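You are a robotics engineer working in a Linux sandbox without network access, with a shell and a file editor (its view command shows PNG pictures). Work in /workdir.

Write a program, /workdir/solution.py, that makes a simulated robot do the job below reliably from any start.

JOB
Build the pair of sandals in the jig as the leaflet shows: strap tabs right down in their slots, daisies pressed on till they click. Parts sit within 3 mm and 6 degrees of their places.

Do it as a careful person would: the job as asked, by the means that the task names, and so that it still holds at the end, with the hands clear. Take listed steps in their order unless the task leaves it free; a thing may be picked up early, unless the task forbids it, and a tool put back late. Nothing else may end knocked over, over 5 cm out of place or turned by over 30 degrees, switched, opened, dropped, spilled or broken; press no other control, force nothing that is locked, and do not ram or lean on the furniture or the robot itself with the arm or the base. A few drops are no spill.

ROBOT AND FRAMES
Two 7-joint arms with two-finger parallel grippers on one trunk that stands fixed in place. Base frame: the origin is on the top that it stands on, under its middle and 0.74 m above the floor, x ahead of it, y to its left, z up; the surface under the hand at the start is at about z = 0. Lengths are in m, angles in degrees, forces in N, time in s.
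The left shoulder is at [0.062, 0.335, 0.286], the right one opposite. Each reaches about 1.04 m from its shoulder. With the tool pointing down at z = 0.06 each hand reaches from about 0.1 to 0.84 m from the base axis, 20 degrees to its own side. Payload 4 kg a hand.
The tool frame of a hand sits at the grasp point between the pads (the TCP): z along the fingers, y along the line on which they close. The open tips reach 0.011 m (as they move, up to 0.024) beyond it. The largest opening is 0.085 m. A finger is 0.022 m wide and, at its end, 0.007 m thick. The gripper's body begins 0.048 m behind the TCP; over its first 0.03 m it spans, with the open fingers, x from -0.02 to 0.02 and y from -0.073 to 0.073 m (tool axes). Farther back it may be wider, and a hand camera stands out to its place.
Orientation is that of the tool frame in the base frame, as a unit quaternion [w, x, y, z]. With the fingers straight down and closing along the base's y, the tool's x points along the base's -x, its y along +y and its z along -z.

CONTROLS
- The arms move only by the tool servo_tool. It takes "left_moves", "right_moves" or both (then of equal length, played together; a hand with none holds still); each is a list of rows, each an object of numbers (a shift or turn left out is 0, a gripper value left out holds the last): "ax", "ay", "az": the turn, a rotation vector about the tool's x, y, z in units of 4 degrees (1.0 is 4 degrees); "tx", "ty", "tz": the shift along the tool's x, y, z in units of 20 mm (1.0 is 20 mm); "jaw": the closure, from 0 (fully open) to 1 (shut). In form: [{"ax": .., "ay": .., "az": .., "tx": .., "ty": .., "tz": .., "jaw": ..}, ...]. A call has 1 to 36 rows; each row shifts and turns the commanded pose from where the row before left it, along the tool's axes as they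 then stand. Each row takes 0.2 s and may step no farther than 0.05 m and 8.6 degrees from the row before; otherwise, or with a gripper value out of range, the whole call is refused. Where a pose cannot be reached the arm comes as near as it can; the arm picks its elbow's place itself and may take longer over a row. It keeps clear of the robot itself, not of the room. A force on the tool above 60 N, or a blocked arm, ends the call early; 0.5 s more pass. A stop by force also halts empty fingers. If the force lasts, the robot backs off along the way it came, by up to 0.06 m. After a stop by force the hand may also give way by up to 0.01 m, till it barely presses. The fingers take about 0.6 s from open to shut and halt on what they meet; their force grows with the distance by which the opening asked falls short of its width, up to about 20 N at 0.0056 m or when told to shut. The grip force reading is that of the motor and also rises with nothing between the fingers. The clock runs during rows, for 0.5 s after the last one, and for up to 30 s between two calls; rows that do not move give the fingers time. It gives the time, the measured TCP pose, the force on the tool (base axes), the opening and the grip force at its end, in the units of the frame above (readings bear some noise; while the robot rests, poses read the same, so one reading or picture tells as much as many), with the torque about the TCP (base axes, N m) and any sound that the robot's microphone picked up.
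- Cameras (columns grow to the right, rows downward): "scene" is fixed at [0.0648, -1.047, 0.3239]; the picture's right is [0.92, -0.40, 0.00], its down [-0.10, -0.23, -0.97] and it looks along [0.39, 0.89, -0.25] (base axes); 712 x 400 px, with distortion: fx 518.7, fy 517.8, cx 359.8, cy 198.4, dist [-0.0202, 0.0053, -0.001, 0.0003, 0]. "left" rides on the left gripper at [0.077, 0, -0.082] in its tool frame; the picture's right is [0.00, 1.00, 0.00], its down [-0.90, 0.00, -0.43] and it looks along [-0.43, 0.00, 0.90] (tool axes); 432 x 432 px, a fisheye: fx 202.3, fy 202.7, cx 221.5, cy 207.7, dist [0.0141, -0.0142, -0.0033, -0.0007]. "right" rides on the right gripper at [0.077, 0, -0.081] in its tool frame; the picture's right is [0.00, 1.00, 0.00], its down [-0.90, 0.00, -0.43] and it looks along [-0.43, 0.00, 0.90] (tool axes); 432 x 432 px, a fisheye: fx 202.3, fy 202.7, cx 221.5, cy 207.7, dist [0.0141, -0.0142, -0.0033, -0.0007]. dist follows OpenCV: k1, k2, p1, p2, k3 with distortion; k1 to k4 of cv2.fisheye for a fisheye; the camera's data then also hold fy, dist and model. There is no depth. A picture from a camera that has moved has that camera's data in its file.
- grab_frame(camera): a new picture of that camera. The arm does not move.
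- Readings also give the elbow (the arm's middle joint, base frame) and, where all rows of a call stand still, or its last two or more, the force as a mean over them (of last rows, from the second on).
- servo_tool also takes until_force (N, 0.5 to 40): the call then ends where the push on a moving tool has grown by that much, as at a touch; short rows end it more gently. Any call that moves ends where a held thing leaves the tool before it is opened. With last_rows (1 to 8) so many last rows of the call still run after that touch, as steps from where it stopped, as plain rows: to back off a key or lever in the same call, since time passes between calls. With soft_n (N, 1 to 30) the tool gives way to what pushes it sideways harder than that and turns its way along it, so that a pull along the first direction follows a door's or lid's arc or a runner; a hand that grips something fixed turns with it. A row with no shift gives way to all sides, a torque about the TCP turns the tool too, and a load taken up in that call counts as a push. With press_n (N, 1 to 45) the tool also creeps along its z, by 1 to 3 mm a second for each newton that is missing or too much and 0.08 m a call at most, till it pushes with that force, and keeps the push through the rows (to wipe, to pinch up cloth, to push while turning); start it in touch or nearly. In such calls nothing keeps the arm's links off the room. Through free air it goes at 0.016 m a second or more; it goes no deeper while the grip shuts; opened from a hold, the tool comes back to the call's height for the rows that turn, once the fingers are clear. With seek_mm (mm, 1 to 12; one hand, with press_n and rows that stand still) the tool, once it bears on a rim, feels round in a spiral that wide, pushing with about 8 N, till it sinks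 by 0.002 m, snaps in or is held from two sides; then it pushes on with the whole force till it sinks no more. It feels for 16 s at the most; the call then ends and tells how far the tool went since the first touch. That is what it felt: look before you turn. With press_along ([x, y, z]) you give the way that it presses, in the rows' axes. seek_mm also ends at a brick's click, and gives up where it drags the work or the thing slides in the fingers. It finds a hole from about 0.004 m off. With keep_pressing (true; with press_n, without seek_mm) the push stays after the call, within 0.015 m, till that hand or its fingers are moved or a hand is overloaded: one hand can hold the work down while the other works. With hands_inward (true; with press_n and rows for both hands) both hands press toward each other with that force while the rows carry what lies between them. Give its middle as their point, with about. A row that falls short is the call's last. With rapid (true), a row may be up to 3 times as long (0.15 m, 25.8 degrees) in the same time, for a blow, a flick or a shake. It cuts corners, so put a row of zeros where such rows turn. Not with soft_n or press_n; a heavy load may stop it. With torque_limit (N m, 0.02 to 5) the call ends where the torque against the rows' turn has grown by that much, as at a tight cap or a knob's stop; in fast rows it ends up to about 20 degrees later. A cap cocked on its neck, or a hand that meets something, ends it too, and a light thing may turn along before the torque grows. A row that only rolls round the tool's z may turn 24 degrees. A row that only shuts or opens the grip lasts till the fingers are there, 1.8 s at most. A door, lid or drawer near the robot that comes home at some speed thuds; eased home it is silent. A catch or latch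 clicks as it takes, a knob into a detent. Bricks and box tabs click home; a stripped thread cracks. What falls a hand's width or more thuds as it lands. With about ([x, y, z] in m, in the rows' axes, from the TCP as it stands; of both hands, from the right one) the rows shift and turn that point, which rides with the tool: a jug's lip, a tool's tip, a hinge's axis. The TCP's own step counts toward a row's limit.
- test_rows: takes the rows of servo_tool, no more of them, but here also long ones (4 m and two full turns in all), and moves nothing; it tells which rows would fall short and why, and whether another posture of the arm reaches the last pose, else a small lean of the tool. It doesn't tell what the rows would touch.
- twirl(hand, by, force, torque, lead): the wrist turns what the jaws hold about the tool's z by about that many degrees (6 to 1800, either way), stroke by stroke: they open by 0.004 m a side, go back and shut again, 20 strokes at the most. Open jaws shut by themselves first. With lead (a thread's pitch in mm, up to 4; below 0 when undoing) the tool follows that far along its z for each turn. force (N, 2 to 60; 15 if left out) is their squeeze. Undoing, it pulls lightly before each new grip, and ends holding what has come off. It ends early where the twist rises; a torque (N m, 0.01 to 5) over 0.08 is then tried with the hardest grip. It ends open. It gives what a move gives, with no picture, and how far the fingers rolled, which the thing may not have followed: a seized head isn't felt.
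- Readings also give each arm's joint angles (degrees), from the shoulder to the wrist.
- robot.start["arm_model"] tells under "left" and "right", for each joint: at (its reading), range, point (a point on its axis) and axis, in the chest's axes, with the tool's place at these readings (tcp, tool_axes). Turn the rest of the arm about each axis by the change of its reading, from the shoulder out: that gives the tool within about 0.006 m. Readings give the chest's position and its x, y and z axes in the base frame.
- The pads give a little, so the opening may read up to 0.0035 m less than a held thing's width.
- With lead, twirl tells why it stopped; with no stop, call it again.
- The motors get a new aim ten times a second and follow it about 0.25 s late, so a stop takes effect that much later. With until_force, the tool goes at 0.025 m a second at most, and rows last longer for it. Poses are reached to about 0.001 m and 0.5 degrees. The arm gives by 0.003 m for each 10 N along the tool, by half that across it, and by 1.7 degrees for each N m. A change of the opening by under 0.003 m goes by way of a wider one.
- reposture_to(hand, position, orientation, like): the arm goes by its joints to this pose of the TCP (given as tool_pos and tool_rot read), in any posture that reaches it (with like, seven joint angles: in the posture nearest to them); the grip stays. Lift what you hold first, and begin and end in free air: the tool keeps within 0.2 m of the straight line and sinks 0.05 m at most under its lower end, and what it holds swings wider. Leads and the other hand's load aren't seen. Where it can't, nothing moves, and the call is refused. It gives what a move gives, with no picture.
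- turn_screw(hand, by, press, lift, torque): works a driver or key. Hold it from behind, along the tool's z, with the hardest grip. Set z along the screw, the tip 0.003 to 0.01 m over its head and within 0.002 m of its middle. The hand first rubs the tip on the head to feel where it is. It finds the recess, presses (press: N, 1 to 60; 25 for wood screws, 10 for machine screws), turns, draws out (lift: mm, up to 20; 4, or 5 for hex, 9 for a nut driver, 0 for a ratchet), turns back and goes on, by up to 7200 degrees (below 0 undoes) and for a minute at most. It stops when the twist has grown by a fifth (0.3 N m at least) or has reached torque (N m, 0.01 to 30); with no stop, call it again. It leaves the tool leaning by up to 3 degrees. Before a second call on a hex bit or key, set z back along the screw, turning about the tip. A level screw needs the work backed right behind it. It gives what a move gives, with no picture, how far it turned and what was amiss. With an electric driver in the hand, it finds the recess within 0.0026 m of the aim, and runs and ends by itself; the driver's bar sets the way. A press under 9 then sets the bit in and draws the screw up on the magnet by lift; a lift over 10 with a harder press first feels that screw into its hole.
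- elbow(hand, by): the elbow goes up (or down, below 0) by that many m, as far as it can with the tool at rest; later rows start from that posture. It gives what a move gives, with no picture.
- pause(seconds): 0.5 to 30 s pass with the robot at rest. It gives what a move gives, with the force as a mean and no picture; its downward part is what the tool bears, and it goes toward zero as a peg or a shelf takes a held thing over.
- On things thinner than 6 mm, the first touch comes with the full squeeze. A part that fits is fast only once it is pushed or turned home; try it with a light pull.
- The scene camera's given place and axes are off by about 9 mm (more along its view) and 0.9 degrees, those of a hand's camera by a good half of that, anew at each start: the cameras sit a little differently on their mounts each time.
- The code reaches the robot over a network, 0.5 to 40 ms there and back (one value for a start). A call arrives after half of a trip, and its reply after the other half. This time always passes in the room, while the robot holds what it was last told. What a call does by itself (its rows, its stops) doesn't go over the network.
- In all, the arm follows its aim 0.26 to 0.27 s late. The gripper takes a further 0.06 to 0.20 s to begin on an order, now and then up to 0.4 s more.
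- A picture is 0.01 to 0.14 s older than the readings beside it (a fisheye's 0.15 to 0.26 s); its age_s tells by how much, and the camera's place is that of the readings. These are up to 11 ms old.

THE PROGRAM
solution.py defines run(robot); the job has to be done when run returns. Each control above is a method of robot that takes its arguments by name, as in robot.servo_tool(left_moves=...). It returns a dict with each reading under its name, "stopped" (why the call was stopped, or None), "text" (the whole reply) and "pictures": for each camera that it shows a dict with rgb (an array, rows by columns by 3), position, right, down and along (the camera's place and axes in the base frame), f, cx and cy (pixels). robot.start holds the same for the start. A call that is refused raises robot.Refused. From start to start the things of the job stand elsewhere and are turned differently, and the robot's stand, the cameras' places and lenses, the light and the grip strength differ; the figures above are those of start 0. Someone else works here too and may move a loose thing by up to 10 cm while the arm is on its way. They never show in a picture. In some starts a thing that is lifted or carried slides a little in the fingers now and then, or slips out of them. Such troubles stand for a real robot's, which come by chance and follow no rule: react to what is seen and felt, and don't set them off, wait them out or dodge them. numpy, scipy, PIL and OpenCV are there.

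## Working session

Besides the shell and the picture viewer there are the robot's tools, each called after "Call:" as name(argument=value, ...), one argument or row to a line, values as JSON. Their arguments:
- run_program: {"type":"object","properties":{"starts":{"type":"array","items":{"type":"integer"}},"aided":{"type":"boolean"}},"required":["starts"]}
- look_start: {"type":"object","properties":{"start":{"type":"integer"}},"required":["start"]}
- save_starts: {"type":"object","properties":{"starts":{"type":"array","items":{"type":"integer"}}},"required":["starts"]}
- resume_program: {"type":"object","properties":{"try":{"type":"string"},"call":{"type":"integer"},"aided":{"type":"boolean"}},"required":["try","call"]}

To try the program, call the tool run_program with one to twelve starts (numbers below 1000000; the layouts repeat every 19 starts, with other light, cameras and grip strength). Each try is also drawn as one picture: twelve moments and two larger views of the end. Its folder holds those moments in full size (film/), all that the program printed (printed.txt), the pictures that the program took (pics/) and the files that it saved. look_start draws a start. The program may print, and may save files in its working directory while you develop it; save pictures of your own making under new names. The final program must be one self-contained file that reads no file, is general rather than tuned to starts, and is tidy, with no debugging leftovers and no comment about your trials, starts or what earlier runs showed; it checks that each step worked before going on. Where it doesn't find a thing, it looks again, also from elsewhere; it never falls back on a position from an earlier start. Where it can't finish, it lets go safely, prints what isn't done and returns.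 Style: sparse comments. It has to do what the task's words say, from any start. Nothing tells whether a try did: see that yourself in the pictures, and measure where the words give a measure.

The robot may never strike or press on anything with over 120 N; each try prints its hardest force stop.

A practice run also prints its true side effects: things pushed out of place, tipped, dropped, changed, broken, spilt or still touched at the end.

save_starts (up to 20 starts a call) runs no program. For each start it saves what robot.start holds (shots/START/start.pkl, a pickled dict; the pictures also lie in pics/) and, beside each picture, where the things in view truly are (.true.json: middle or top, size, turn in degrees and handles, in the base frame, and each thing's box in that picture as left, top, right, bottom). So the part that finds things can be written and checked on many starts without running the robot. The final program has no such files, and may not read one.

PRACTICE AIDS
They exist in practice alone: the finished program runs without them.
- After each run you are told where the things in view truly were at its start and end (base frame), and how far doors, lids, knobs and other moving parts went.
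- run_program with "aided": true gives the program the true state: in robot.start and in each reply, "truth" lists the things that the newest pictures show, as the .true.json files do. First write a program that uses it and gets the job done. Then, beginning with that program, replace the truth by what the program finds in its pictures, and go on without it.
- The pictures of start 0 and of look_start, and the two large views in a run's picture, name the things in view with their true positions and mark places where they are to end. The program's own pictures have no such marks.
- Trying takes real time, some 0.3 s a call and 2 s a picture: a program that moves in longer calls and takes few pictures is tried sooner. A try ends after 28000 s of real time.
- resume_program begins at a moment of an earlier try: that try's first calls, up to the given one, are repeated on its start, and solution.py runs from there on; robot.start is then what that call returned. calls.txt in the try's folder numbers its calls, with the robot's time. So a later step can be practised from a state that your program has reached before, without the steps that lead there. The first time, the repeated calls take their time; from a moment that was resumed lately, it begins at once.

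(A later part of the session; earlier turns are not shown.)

Call:
run_program(
  starts=[95,96,97,98,80,82],
)

```text
start 95: the program ran to its end; ended at 911 s after 631 calls; force stops 0; side effects: none; picture: runs/018_start95/film.png
truly, at the start (base frame, m): sandal jig middle [0.286, -0.11, 0.019], turned -90.0 degrees; left rubber sole middle [0.28, 0.228, 0.023], turned 98.0 degrees; left cork platform middle [0.294, 0.074, 0.017], turned -90.0 degrees; left footbed middle [0.28, 0.338, 0.014], turned -91.0 degrees; toe strap middle [0.521, 0.297, 0.026], turned 75.0 degrees; instep strap middle [0.541, 0.153, 0.031], turned 75.0 degrees; right rubber sole middle [0.294, -0.294, 0.023], turned -90.0 degrees; right cork platform middle [0.303, -0.553, 0.017], turned -99.0 degrees; right footbed middle [0.223, -0.402, 0.014], turned -89.0 degrees; toe strap middle [0.455, -0.378, 0.035], turned 142.0 degrees; instep strap middle [0.525, -0.489, 0.01], turned 110.0 degrees; daisy middle [0.456, 0.169, 0.014], turned 64.0 degrees; daisy middle [0.447, -0.056, 0.014], turned -49.0 degrees; sandal leaflet middle [0.594, -0.11, 0.133], turned -90.0 degrees; sandal board middle [0.324, -0.11, 0.013], turned -90.0 degrees
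truly, at the end (base frame, m): sandal jig middle [0.286, -0.11, 0.019], turned -90.0 degrees; left rubber sole middle [0.289, -0.056, 0.035], turned -90.0 degrees; left cork platform middle [0.29, -0.056, 0.037], turned -90.0 degrees; left footbed middle [0.29, -0.056, 0.05], turned -90.0 degrees; toe strap middle [0.329, -0.056, 0.066], turned 90.0 degrees; instep strap middle [0.278, -0.051, 0.071], turned 90.0 degrees; right rubber sole middle [0.289, -0.166, 0.035], turned -90.0 degrees; right cork platform middle [0.288, -0.166, 0.037], turned -90.0 degrees; right footbed middle [0.288, -0.166, 0.05], turned -90.0 degrees; toe strap middle [0.328, -0.166, 0.066], turned 90.0 degrees; instep strap middle [0.276, -0.171, 0.071], turned -90.0 degrees; daisy middle [0.329, -0.056, 0.092], turned 91.0 degrees; daisy middle [0.328, -0.166, 0.092], turned 180.0 degrees
Both sandals are built.

start 96: the program ran to its end; ended at 827 s after 571 calls; force stops 0; side effects: none; picture: runs/018_start96/film.png
truly, at the start (base frame, m): sandal jig middle [0.336, -0.01, 0.019], turned -90.0 degrees; left rubber sole middle [0.344, 0.279, 0.023], turned -90.0 degrees; left cork platform middle [0.344, 0.174, 0.017], turned -90.0 degrees; left footbed middle [0.336, 0.436, 0.014], turned 71.0 degrees; toe strap middle [0.601, 0.358, 0.026], turned 94.0 degrees; instep strap middle [0.655, 0.222, 0.031], turned 168.0 degrees; right rubber sole middle [0.344, -0.194, 0.023], turned -90.0 degrees; right cork platform middle [0.311, -0.463, 0.017], turned -135.0 degrees; right footbed middle [0.344, -0.299, 0.014], turned -90.0 degrees; toe strap middle [0.509, -0.23, 0.037], turned -90.0 degrees; instep strap middle [0.594, -0.386, 0.031], turned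 -47.0 degrees; daisy middle [0.515, 0.027, 0.014], turned -111.0 degrees; daisy middle [0.619, -0.279, 0.005], turned -74.0 degrees; sandal leaflet middle [0.644, -0.01, 0.133], turned -90.0 degrees; sandal board middle [0.374, -0.01, 0.013], turned -90.0 degrees
truly, at the end (base frame, m): sandal jig middle [0.336, -0.01, 0.019], turned -90.0 degrees; left rubber sole middle [0.339, 0.046, 0.035], turned -90.0 degrees; left cork platform middle [0.339, 0.046, 0.037], turned -90.0 degrees; left footbed middle [0.339, 0.046, 0.05], turned -90.0 degrees; toe strap middle [0.378, 0.046, 0.066], turned 90.0 degrees; instep strap middle [0.327, 0.05, 0.071], turned 90.0 degrees; right rubber sole middle [0.339, -0.065, 0.035], turned -90.0 degrees; right cork platform middle [0.339, -0.066, 0.037], turned -90.0 degrees; right footbed middle [0.339, -0.066, 0.05], turned -90.0 degrees; toe strap middle [0.379, -0.066, 0.066], turned -90.0 degrees; instep strap middle [0.327, -0.07, 0.071], turned -90.0 degrees; daisy middle [0.378, 0.046, 0.092], turned 45.0 degrees; daisy middle [0.379, -0.066, 0.092], turned 0.0 degrees
Both sandals are built.

start 97: the program ran to its end; ended at 787 s after 559 calls; force stops 0; side effects: none; picture: runs/018_start97/film.png
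truly, at the start (base frame, m): sandal jig middle [0.286, -0.11, 0.019], turned -90.0 degrees; left rubber sole middle [0.294, 0.179, 0.023], turned -90.0 degrees; left cork platform middle [0.294, 0.074, 0.017], turned -90.0 degrees; left footbed middle [0.27, 0.333, 0.014], turned 109.0 degrees; toe strap middle [0.511, 0.262, 0.026], turned 78.0 degrees; instep strap middle [0.459, 0.11, 0.042], turned -90.0 degrees; right rubber sole middle [0.294, -0.294, 0.023], turned -90.0 degrees; right cork platform middle [0.388, -0.57, 0.016], turned -73.0 degrees; right footbed middle [0.224, -0.398, 0.014], turned 89.0 degrees; toe strap middle [0.511, -0.369, 0.03], turned -136.0 degrees; instep strap middle [0.366, -0.432, 0.04], turned 161.0 degrees; daisy middle [0.461, -0.043, 0.014], turned 140.0 degrees; daisy middle [0.426, -0.324, 0.014], turned 89.0 degrees; sandal leaflet middle [0.594, -0.11, 0.133], turned -90.0 degrees; sandal board middle [0.324, -0.11, 0.013], turned -90.0 degrees
truly, at the end (base frame, m): sandal jig middle [0.286, -0.11, 0.019], turned -90.0 degrees; left rubber sole middle [0.289, -0.054, 0.035], turned -90.0 degrees; left cork platform middle [0.289, -0.053, 0.037], turned -90.0 degrees; left footbed middle [0.289, -0.053, 0.05], turned -90.0 degrees; toe strap middle [0.328, -0.052, 0.066], turned 90.0 degrees; instep strap middle [0.277, -0.049, 0.071], turned -90.0 degrees; right rubber sole middle [0.29, -0.166, 0.035], turned -90.0 degrees; right cork platform middle [0.29, -0.166, 0.037], turned -90.0 degrees; right footbed middle [0.29, -0.166, 0.05], turned -90.0 degrees; toe strap middle [0.331, -0.166, 0.066], turned -90.0 degrees; instep strap middle [0.278, -0.171, 0.071], turned -90.0 degrees; daisy middle [0.328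, -0.052, 0.092], turned -135.0 degrees; daisy middle [0.331, -0.166, 0.092], turned 134.0 degrees
Both sandals are built.

start 98: the program ran to its end; ended at 771 s after 540 calls; force stops 0; side effects: none; picture: runs/018_start98/film.png
truly, at the start (base frame, m): sandal jig middle [0.336, -0.06, 0.019], turned -90.0 degrees; left rubber sole middle [0.344, 0.229, 0.023], turned -90.0 degrees; left cork platform middle [0.344, 0.124, 0.017], turned -90.0 degrees; left footbed middle [0.352, 0.414, 0.012], turned -28.0 degrees; toe strap middle [0.508, 0.395, 0.03], turned 86.0 degrees; instep strap middle [0.488, 0.202, 0.04], turned -130.0 degrees; right rubber sole middle [0.344, -0.244, 0.023], turned -90.0 degrees; right cork platform middle [0.394, -0.519, 0.016], turned -26.0 degrees; right footbed middle [0.248, -0.408, 0.014], turned -3.0 degrees; toe strap middle [0.496, -0.198, 0.035], turned 132.0 degrees; instep strap middle [0.572, -0.428, 0.01], turned -91.0 degrees; daisy middle [0.579, 0.248, 0.005], turned -158.0 degrees; daisy middle [0.683, -0.388, 0.005], turned -159.0 degrees; sandal leaflet middle [0.647, -0.033, 0.133], turned -90.0 degrees; sandal board middle [0.374, -0.06, 0.013], turned -90.0 degrees
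truly, at the end (base frame, m): sandal jig middle [0.336, -0.06, 0.019], turned -90.0 degrees; left rubber sole middle [0.34, -0.004, 0.035], turned -90.0 degrees; left cork platform middle [0.34, -0.004, 0.037], turned -90.0 degrees; left footbed middle [0.34, -0.003, 0.05], turned -90.0 degrees; toe strap middle [0.38, -0.003, 0.066], turned 90.0 degrees; instep strap middle [0.328, 0.001, 0.071], turned -90.0 degrees; right rubber sole middle [0.339, -0.115, 0.035], turned -90.0 degrees; right cork platform middle [0.339, -0.115, 0.037], turned -90.0 degrees; right footbed middle [0.339, -0.115, 0.05], turned -90.0 degrees; toe strap middle [0.38, -0.114, 0.066], turned 90.0 degrees; instep strap middle [0.327, -0.119, 0.071], turned 90.0 degrees; daisy middle [0.38, -0.003, 0.092], turned 45.0 degrees; daisy middle [0.38, -0.114, 0.092], turned 0.0 degrees
Both sandals are built.

start 80: the program ran to its end; ended at 697 s after 515 calls; force stops 0; side effects: none; picture: runs/018_start80/film.png
truly, at the start (base frame, m): sandal jig middle [0.336, -0.01, 0.019], turned -90.0 degrees; left rubber sole middle [0.344, 0.279, 0.023], turned -90.0 degrees; left cork platform middle [0.344, 0.174, 0.017], turned -90.0 degrees; left footbed middle [0.369, 0.474, 0.011], turned -32.0 degrees; toe strap middle [0.66, 0.343, 0.014], turned -71.0 degrees; instep strap middle [0.474, 0.197, 0.04], turned -82.0 degrees; right rubber sole middle [0.344, -0.194, 0.023], turned -90.0 degrees; right cork platform middle [0.258, -0.439, 0.017], turned -117.0 degrees; right footbed middle [0.344, -0.299, 0.014], turned -90.0 degrees; toe strap middle [0.509, -0.23, 0.037], turned -90.0 degrees; instep strap middle [0.567, -0.409, 0.031], turned -164.0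 degrees; daisy middle [0.608, 0.248, 0.005], turned 0.0 degrees; daisy middle [0.407, -0.387, 0.014], turned -68.0 degrees; sandal leaflet middle [0.644, -0.01, 0.133], turned -90.0 degrees; sandal board middle [0.374, -0.01, 0.013], turned -90.0 degrees
truly, at the end (base frame, m): sandal jig middle [0.336, -0.01, 0.019], turned -90.0 degrees; left cork platform middle [0.339, 0.045, 0.037], turned -90.0 degrees; left footbed middle [0.339, 0.046, 0.05], turned -90.0 degrees; toe strap middle [0.378, 0.046, 0.066], turned -90.0 degrees; instep strap middle [0.327, 0.05, 0.071], turned -90.0 degrees; right rubber sole middle [0.34, -0.065, 0.035], turned -90.0 degrees; right cork platform middle [0.34, -0.065, 0.037], turned -90.0 degrees; right footbed middle [0.34, -0.065, 0.05], turned -90.0 degrees; toe strap middle [0.381, -0.065, 0.066], turned -90.0 degrees; instep strap middle [0.329, -0.069, 0.071], turned -90.0 degrees; daisy middle [0.378, 0.046, 0.092], turned -90.0 degrees; daisy middle [0.381, -0.065, 0.092], turned -46.0 degrees
Both sandals are built.

start 82: the program ran to its end; ended at 987 s after 690 calls; force stops 0; side effects: none; picture: runs/018_start82/film.png
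truly, at the start (base frame, m): sandal jig middle [0.336, -0.21, 0.019], turned -90.0 degrees; left rubber sole middle [0.344, 0.079, 0.023], turned -90.0 degrees; left cork platform middle [0.31, -0.028, 0.017], turned 93.0 degrees; left footbed middle [0.344, 0.231, 0.014], turned -76.0 degrees; toe strap middle [0.509, 0.13, 0.037], turned -90.0 degrees; instep strap middle [0.509, 0.01, 0.042], turned -90.0 degrees; right rubber sole middle [0.344, -0.394, 0.023], turned -90.0 degrees; right cork platform middle [0.251, -0.697, 0.013], turned -119.0 degrees; right footbed middle [0.286, -0.517, 0.014], turned -110.0 degrees; toe strap middle [0.572, -0.47, 0.026], turned 45.0 degrees; instep strap middle [0.472, -0.59, 0.04], turned 71.0 degrees; daisy middle [0.697, 0.079, 0.005], turned 150.0 degrees; daisy middle [0.509, -0.25, 0.014], turned -11.0 degrees; sandal leaflet middle [0.649, -0.208, 0.133], turned -91.0 degrees; sandal board middle [0.374, -0.21, 0.013], turned -90.0 degrees
truly, at the end (base frame, m): sandal jig middle [0.336, -0.21, 0.019], turned -90.0 degrees; left rubber sole middle [0.34, -0.153, 0.04], turned -93.0 degrees; left cork platform middle [0.34, -0.153, 0.041], turned -93.0 degrees; left footbed middle [0.341, -0.154, 0.054], turned -93.0 degrees; toe strap middle [0.405, -0.157, 0.07], turned -92.0 degrees; instep strap middle [0.33, -0.15, 0.076], turned -93.0 degrees; right rubber sole middle [0.34, -0.266, 0.035], turned -90.0 degrees; right cork platform middle [0.34, -0.266, 0.037], turned -90.0 degrees; right footbed middle [0.34, -0.266, 0.05], turned -90.0 degrees; toe strap middle [0.38, -0.266, 0.066], turned 90.0 degrees; instep strap middle [0.328, -0.271, 0.071], turned 90.0 degrees; daisy middle [0.436, -0.027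, 0.014], turned -46.0 degrees; daisy middle [0.509, -0.25, 0.014], turned -11.0 degrees; sandal board middle [0.374, -0.21, 0.013], turned -90.0 degrees; sandal leaflet middle [0.649, -0.208, 0.133], turned -91.0 degrees
Stopped: the toe strap is no longer where it was. Not done: left daisy, right daisy.
```

```bash
cd /workdir; ./S 018 30
```

```text
## 018_start80 L4 515 697 clicks 2 Both sandals are built.
   264 toeL l90/45 l0/45 l0/0 l0/0; 275 toeL slide [-1.3 0. 0.3 0.1 -5.1 0.1]; 282 toeL unwind; 463 daisR unwind
## 018_start82 L6 690 987 clicks 0 Stopped: the toe strap is no longer where it was. Not done: left daisy, right daisy.
   135 corkL stopped in row 8: the held thing left the tool; 135 corkL SETBACK the cork slipped out of the fingers; 142 corkL locate q0.10; 182 corkR locate q0.00; 188 corkR locate q0.06; 275 footL grip q0.48; 342 toeL base q0.50; 368 toeR locate q0.56; 379 toeR unwind; 480 daisL unwind; 481 daisL SETBACK the left hand has no clear way; 492 daisL unwind; 493 daisL SETBACK the right hand has no clear way; 509 daisL grip q0.49; 522 daisL RETRY; 525 daisL base q0.16; 536 daisL unwind; 546 daisL SETBACK the toe strap is no longer where it was; 560 daisL grip q0.45; 563 daisL grip q0.48; 563 daisL base q0.10; 580 daisL SETBACK the toe strap is no longer where it was; 596 daisL grip q0.49; 599 daisL base q0.10; 602 daisL grip q0.48; 616 daisL SETBACK the toe strap is no longer where it was; 632 daisL grip q0.48; 635 daisL base q0.11; 652 daisL SETBACK the toe strap is no longer where it was; 668 daisL grip q0.48
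## 018_start95 L0 631 911 clicks 2 Both sandals are built.
   94 soleR SETBACK the fingers cannot get round the sole; 101 soleR locate q0.06; 137 corkL unwind; 211 footL unwind; 230 footL stopped in row 14: the held thing left the tool; 230 footL SETBACK the footbed slipped out of the fingers; 237 footL locate q0.05; 289 footR grip q0.44; 293 footR grip q0.40; 395 instL base q0.34; 398 instL unwind; 410 instL unwind; 420 instL SETBACK the footbed is no longer where it was; 423 instL unwind; 466 instR r90/15 r90/15 r90/60 r0/30; 469 instR unwind; 494 instR unwind; 551 daisL RETRY; 554 daisL grip q0.46; 558 daisL grip q0.47; 587 daisR grip q0.49; 590 daisR grip q0.46; 594 daisR grip q0.46; 628 daisR unwind
## 018_start96 L1 571 827 clicks 2 Both sandals are built.
   259 toeL unwind; 338 instL l179/15 l180/15 l180/60 l90/30 l90/60 l0/30; 341 instL unwind; 342 instL SETBACK the left hand has no clear way; 348 instL l180/30 l180/30 l180/60 l90/30 l90/60 l0/30; 369 instL l176/60 l90/30 l90/60 l0/30; 372 instL unwind; 373 instL SETBACK the left hand has no clear way; 379 instL l176/45 l90/45 l90/60 l0/30; 403 instL unwind; 407 instL unwind; 408 instL SETBACK the left hand has no clear way; 425 instL unwind; 456 instR unwind; 541 daisR grip q0.47
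## 018_start97 L2 559 787 clicks 2 Both sandals are built.
   59 soleL SETBACK the fingers cannot get round the sole; 66 soleL locate q0.02; 138 corkL unwind; 213 footL unwind; 257 footR r0/10 r0/10 r0/0 r0/0; 360 toeR unwind; 466 daisL grip q0.47; 469 daisL grip q0.49; 473 daisL grip q0.48; 479 daisL RETRY; 482 daisL grip q0.36; 486 daisL grip q0.37; 556 daisR unwind
## 018_start98 L3 540 770 clicks 2 Both sandals are built.
   102 soleR stopped in row 5: the held thing left the tool; 102 soleR SETBACK the sole slipped out of the fingers; 109 soleR locate q0.00; 228 footL grip q0.49; 294 toeL unwind; 334 toeR unwind; 385 instL slide [-0.3 -0.2 -4.9 0.3 -0. 0.2]; 405 instR r90/15 r90/15 r90/60 r0/30; 437 instR slide [-1.1 0. -0.4 -0.5 -4.4 -0.1]; 506 daisR grip q0.45; 510 daisR grip q0.47
```

```bash
cd /workdir && ls && wc -l src/*.py
```

```text
I
L
S
__pycache__
build.sh
dev
dump.py
pics
runs
shots
solution.py
src
start0
v
  425 src/10_geom.py
  264 src/20_vision.py
  236 src/30_find.py
  163 src/40_arm.py
  187 src/50_plan.py
  244 src/60_work.py
  295 src/70_task.py
   57 src/90_dbg.py
 1871 total
```

```bash
cd /workdir && cat src/60_work.py
```

```text
# ---------------------------------------------------------------- handling

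SURE = 0.5


def placed(pose, **coordinates):
    pose = pose.copy()
    for axis, value in coordinates.items():
        pose["xyz".index(axis), 3] = value
    return pose


class Worker(Arm):
    """An arm that keeps clear of the scene while it looks at, takes and puts down things."""

    def __init__(self, robot, name, scene):
        super().__init__(robot, name)
        self.scene, self.partner = scene, None
        place = np.array([0.43, 0.52 * self.side, 0.2])
        self.rest = pointing_down(*place, self.bearing(place))

    def room(self, tool, opening, within):
        within = self.scene.hand_room(tool, opening, within, self.held)
        if self.held:
            within = self.scene.room(Body(self.held.shape, tool @ inverse(self.grip)), within, self.held)
        own, other = (np.linspace(joints[:-1], joints[1:], 8).reshape(-1, 3)
                      for joints in (self.skeleton(tool), self.partner.skeleton(self.partner.pose)))
        return min(within, cdist(own, other).min() - 0.16)

    def routes(self, goal):
        yield [self.pose, goal]
        for rise in (0, 0.025, 0.05, 0.09, 0.15, 0.24):
            top = max(self.pose[2, 3], goal[2, 3]) + rise
            a, b = placed(self.pose, z=top), placed(goal, z=top)
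            plain = [pointing_down(*pose[:3, 3], self.bearing(pose[:3, 3])) for pose in (a, b)]
            for vias in ([], [placed(a, x=0.38), placed(b, x=0.38)], plain[:1], plain[1:],
                         [make_pose(b[:3, :3], a[:3, 3])], [make_pose(a[:3, :3], b[:3, 3])],
                         [placed(pose, x=0.38) for pose in plain]):
                yield [self.pose, a, *vias, b, goal]

    def clear_ways(self, goal, opening, margin):
        ends = (self.pose, goal)
        rooms = [self.room(end, opening, margin + 2 * MM) - 1.5 * MM for end in ends]

        def passable(tool):
            needed = min(margin, *(room + 0.1 * apart(tool, end)[0] for room, end in zip(rooms, ends)))
            return np.isfinite(self.strain(tool, slack=1)) and self.room(tool, opening, margin + MM) > needed

        for way in sorted((self.sweep(route) for route in self.routes(goal)), key=len):
            halves = (nudged(a, difference(b, a) / 2) for a, b in zip([self.pose] + way, way))
            if all(map(passable, way[::3] + way[1::3] + way[2::3])) and all(map(passable, halves)):
                yield way

    def way_to(self, goal, opening):
        ways = (islice(self.clear_ways(goal, opening, margin), 3) for margin in (0.012, 0.005))
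        return next(filter(self.can_follow, chain(*ways)), None)

    def travel(self, goal, opening=None):
        widest = max(self.opening, opening or 0)
        if abs(self.joints[2]) > 55 or abs(self.joints[4]) > 100 and lean(goal @ DOWN) < 28:
            self.straighten()
        way = self.way_to(goal, widest)
        if way is None:
            self.straighten()
            way = self.way_to(goal, widest)
        if way is None:
            raise Setback(f"the {self.name} hand has no clear way")
        arrived = self.follow(way, opening)
        self.check_hold()
        distance, angle = apart(self.pose, goal)
        if not arrived or distance > 0.015 or angle > 5:
            raise Setback(f"the {self.name} hand did not get where it was sent")

    def straighten(self):
        """Rises into free air and undoes what the joints have wound up."""
        self.move(placed(self.pose, z=max(self.pose[2, 3], 0.22)), until_force=10)
        self.move(placed(self.pose, x=min(self.pose[0, 3], 0.42)))
        y = np.clip(self.pose[1, 3], self.shoulder[1] - 0.3, self.shoulder[1] + 0.3)
        self.unwind(0.42, y, 0.22)
        self.check_hold()

    def park(self):
        if apart(self.pose, self.rest)[0] > 0.02:
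            self.travel(self.rest)

    def view(self, thing, earlier=(), distance=0.2):
        """A picture of the thing, from another direction than the earlier ones."""
        target, options = thing.middle, []
        for twist, pitch, aside, farther in product(
                range(-120, 121, 30), (25, 0, -15), (0, -0.4, 0.4), (0, 0.04, 0.1)):
            attitude = (turn("z", self.bearing(target) + twist) @ DOWN @ turn("y", pitch))[:3, :3]
            ahead = unit(np.array([aside, 0, 1])) * (distance + farther)
            tool = make_pose(attitude, target - attitude @ transform(CAMERA, ahead))
            eye = (tool @ CAMERA)[:3, 3]
            way, angle = apart(tool, self.pose)
            sameness = sum(max(0, 42 - angle_between(eye - target, shot.eye - target)) for shot in earlier)
            cost = max(way / 0.4, angle / 70) + self.strain(tool) + farther / 0.03
            options.append((cost + sameness / 5 + abs(angle_between(eye - target, UP) - 26) / 12, tool, eye))
        points = transform(shift(z=5 * MM) @ thing.pose, thing.shape.skin[::10])
        options = sorted((option for option in options if np.isfinite(option[0])), key=itemgetter(0))
        usable = (tool for hidden, (_, tool, eye) in product((0.3, 0.7), options)
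                  if tool[2, 3] > 0.1 and self.room(tool, WIDEST, 0.02) > 0.018
                  and all(screen.blocks(eye, points).mean() < hidden for screen in self.scene.screens(thing)))
        for tool in islice(usable, 0, 9, 4):
            with suppress(Setback):
                self.travel(tool, WIDEST)
                return self.look()
        raise Setback(f"the {self.name} hand has no view of the {thing.kind}")

    def views(self, thing, count, distance):
        shots = []
        for _ in range(count):
            shots.append(self.view(thing, shots, distance))
        return shots

    def close_ups(self, part):
        return self.views(part, 2, 0.21 if part.side else 0.17)

    def take(self, part, grasp):
        self.travel(part.pose @ grasp.tool @ shift(z=-STAND_OFF), grasp.opening)
        fit = Fit(part.shape, [self.look()], part.pose, leeway(3, 0.3, 0.7, 3), others=self.scene.things(part))
        note("hover", part, fit)  #dbg
        if fit.quality < 0.65 * part.quality or apart(fit.pose, part.pose)[0] > 5 * MM:
            raise Setback(f"the {part.kind} is no longer where it was")
        part.pose = fit.pose
        tool = self.scene.tool_for(part, part.pose, grasp)
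        if tool is None or not all(self.move(tool @ shift(z=-back), until_force=5) for back in (0.01, 0)):
            raise Setback(f"the fingers cannot get round the {part.kind}")
        x, _, z = (inverse(part.pose @ grasp.tool) @ self.pose)[:3, 3]
        self.set_opening(0)
        log("width", self.opening, grasp.width, "off %.1f %.1f" % (x * 1e3, z * 1e3))  #dbg
        if not -5 * MM < self.opening - grasp.width < 4 * MM:
            self.set_opening(grasp.opening)
            raise Setback(f"the fingers did not close on the {part.kind}")
        self.held, self.grip = part, grasp.tool @ shift(x, 0, z)
        self.move(shift(z=0.025) @ self.pose, 0.01)
        self.see_grip()

    def check_hold(self):
        part = self.held
        if part:
            part.pose = self.pose @ inverse(self.grip)
            if self.opening < 0.018:
                self.held = None
                part.pose = placed(part.pose, z=0.01)
                raise Setback(f"the {part.kind} slipped out of the fingers")

    def see_grip(self):
        """Measures how the held part sits between the fingers."""
        self.check_hold()
        part, shot = self.held, self.look()
        pads = shot.tool @ shift(z=0.014)
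        depth, pitch = (0.05, 0.2) if part.kind == "daisy" else (1.5, 6)
        spread = np.array([3 * MM, 0.4 * MM, depth * MM, 1.5 * DEG, pitch * DEG, 1.5 * DEG])

        def fit_after(slide):
            guess = pads @ slide @ inverse(self.grip @ shift(z=0.014))
            return Fit(part.shape, [shot], guess, spread, (8, 5, 3, 2), frame=pads)

        fit = fit_after(np.eye(4))
        squared = make_pose(rotation_matrix(np.cross(self.grip[1, :3], (0, self.grip[1, 1], 0))), 0)
        slides = [squared, shift(x=0.01), shift(x=-0.01), shift(z=0.008), turn("y", 12), turn("y", -12)]
        for slide in slides if fit.quality < (0.45 if part.kind == "daisy" else 0.7) else ():
            other = fit_after(slide)
            fit = other if other.quality > fit.quality + 0.1 else fit
        log("grip", np.round(difference(inverse(shot.tool) @ fit.pose, inverse(self.grip)) * [1e3, 1e3, 1e3, 57, 57, 57], 1), "q %.2f" % fit.quality); draw(shot, part.shape, fit.pose)  #dbg
        if fit.quality < 0.35:
            raise Setback(f"the {part.kind} sits oddly in the fingers")
        part.pose, self.grip = fit.pose, inverse(fit.pose) @ shot.tool
        return shot

    def hold_beside(self, base, above):
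        """Carries the part to near the pose, but aside, so that the camera sees what is below."""
        points = transform(base.pose, base.shape.edges[0].rows[::3, 0])
        asides = [(-0.03, 0), (-0.03, 0.04), (-0.03, -0.04), (0, 0.04), (0, -0.04)]
        if self.held.side:
            asides = product((0, -0.03, 0.03), (0.085, -0.085, 0.12, -0.12))
        options = []
        for aside, rise in product(asides, (0, 0.02, 0.04, 0.07)):
            tool = shift(z=rise) @ above @ self.grip @ shift(*aside)
            if self.room(tool, self.opening, 0.01) > 8 * MM:
                seen = self.shot.taken_from(tool).shows(points, [Body(self.held.shape, tool @ inverse(self.grip))])
                way = np.linalg.norm(aside) + rise
                options.append((way / 0.01 + self.strain(tool, slack=0.5) - 10 * seen.mean(), tool))
        self.travel(min(options, key=itemgetter(0), default=(0, above @ self.grip))[1])

    def press_home(self, goal, depth, forces):
        """Lowers the held part into its seat; if it does not go in, lifts it off again."""
        def height():
            self.check_hold()
            log("   at", np.round(difference(self.held.pose, goal) * [1e3, 1e3, 1e3, 57, 57, 57], 1), self.force)  #dbg
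            return self.held.pose[2, 3] - goal[2, 3]

        # The arm strays less when it creeps under a light push than when it follows rows.
        self.travel(shift(z=depth + 0.012) @ goal @ self.grip)
        self.push(3, 5)
        self.see_grip()
        self.move(shift(z=depth + 3 * MM) @ goal @ self.grip, 2 * MM, still=0)
        self.clicked = False
        self.push(5, round(depth / (2 * MM)) + 5)
        for force in forces:
            if not self.clicked and height() < depth - MM:
                self.push(force, 6)
        if self.clicked if self.held.kind == "daisy" else height() < 2.2 * MM:
            return True
        self.move(shift(z=depth + 0.01 - height()) @ self.pose, 5 * MM)
        return False

    def release(self):
        self.ease()
        self.held.pose, self.held = self.pose @ inverse(self.grip), None
        self.set_opening(self.opening + 0.01)
        self.move(self.pose @ shift(z=-STAND_OFF), 0.02)

    def find_rest(self):
        """Somewhere to put the held part down."""
        scene, part = self.scene, self.held
        grasp = Grasp(self.grip, self.opening, self.opening + 0.01, 0, False)
        moves = [(cost + self.effort(pose @ self.grip) + apart(pose @ self.grip, self.pose)[1] / 200, pose)
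                 for cost, pose in scene.resting_poses(part)]
        for cost, pose in sorted(moves, key=itemgetter(0)):
            if np.isfinite(cost) and scene.is_vacant(part, pose) and scene.tool_for(part, pose, grasp) is not None:
                return pose
        raise Setback(f"there is nowhere to put the {part.kind} down")

    def put_down(self, pose):
        self.travel(shift(z=0.02) @ pose @ self.grip)
        self.see_grip()
        self.move(shift(z=6 * MM) @ pose @ self.grip, 0.01)
        self.move(shift(z=-3 * MM) @ pose @ self.grip, 2 * MM, until_force=2.5)
        self.release()

    def recover(self):
        """Sets down what the hand holds and draws it back."""
        if self.held:
            with suppress(Setback):
                self.put_down(self.find_rest())
        if self.held:
            self.move(placed(self.pose, z=0), 0.01, until_force=2.5)
            self.release()
        elif self.pose[2, 3] < 0.15:
            self.move(self.pose @ shift(z=-STAND_OFF), 0.02)
```

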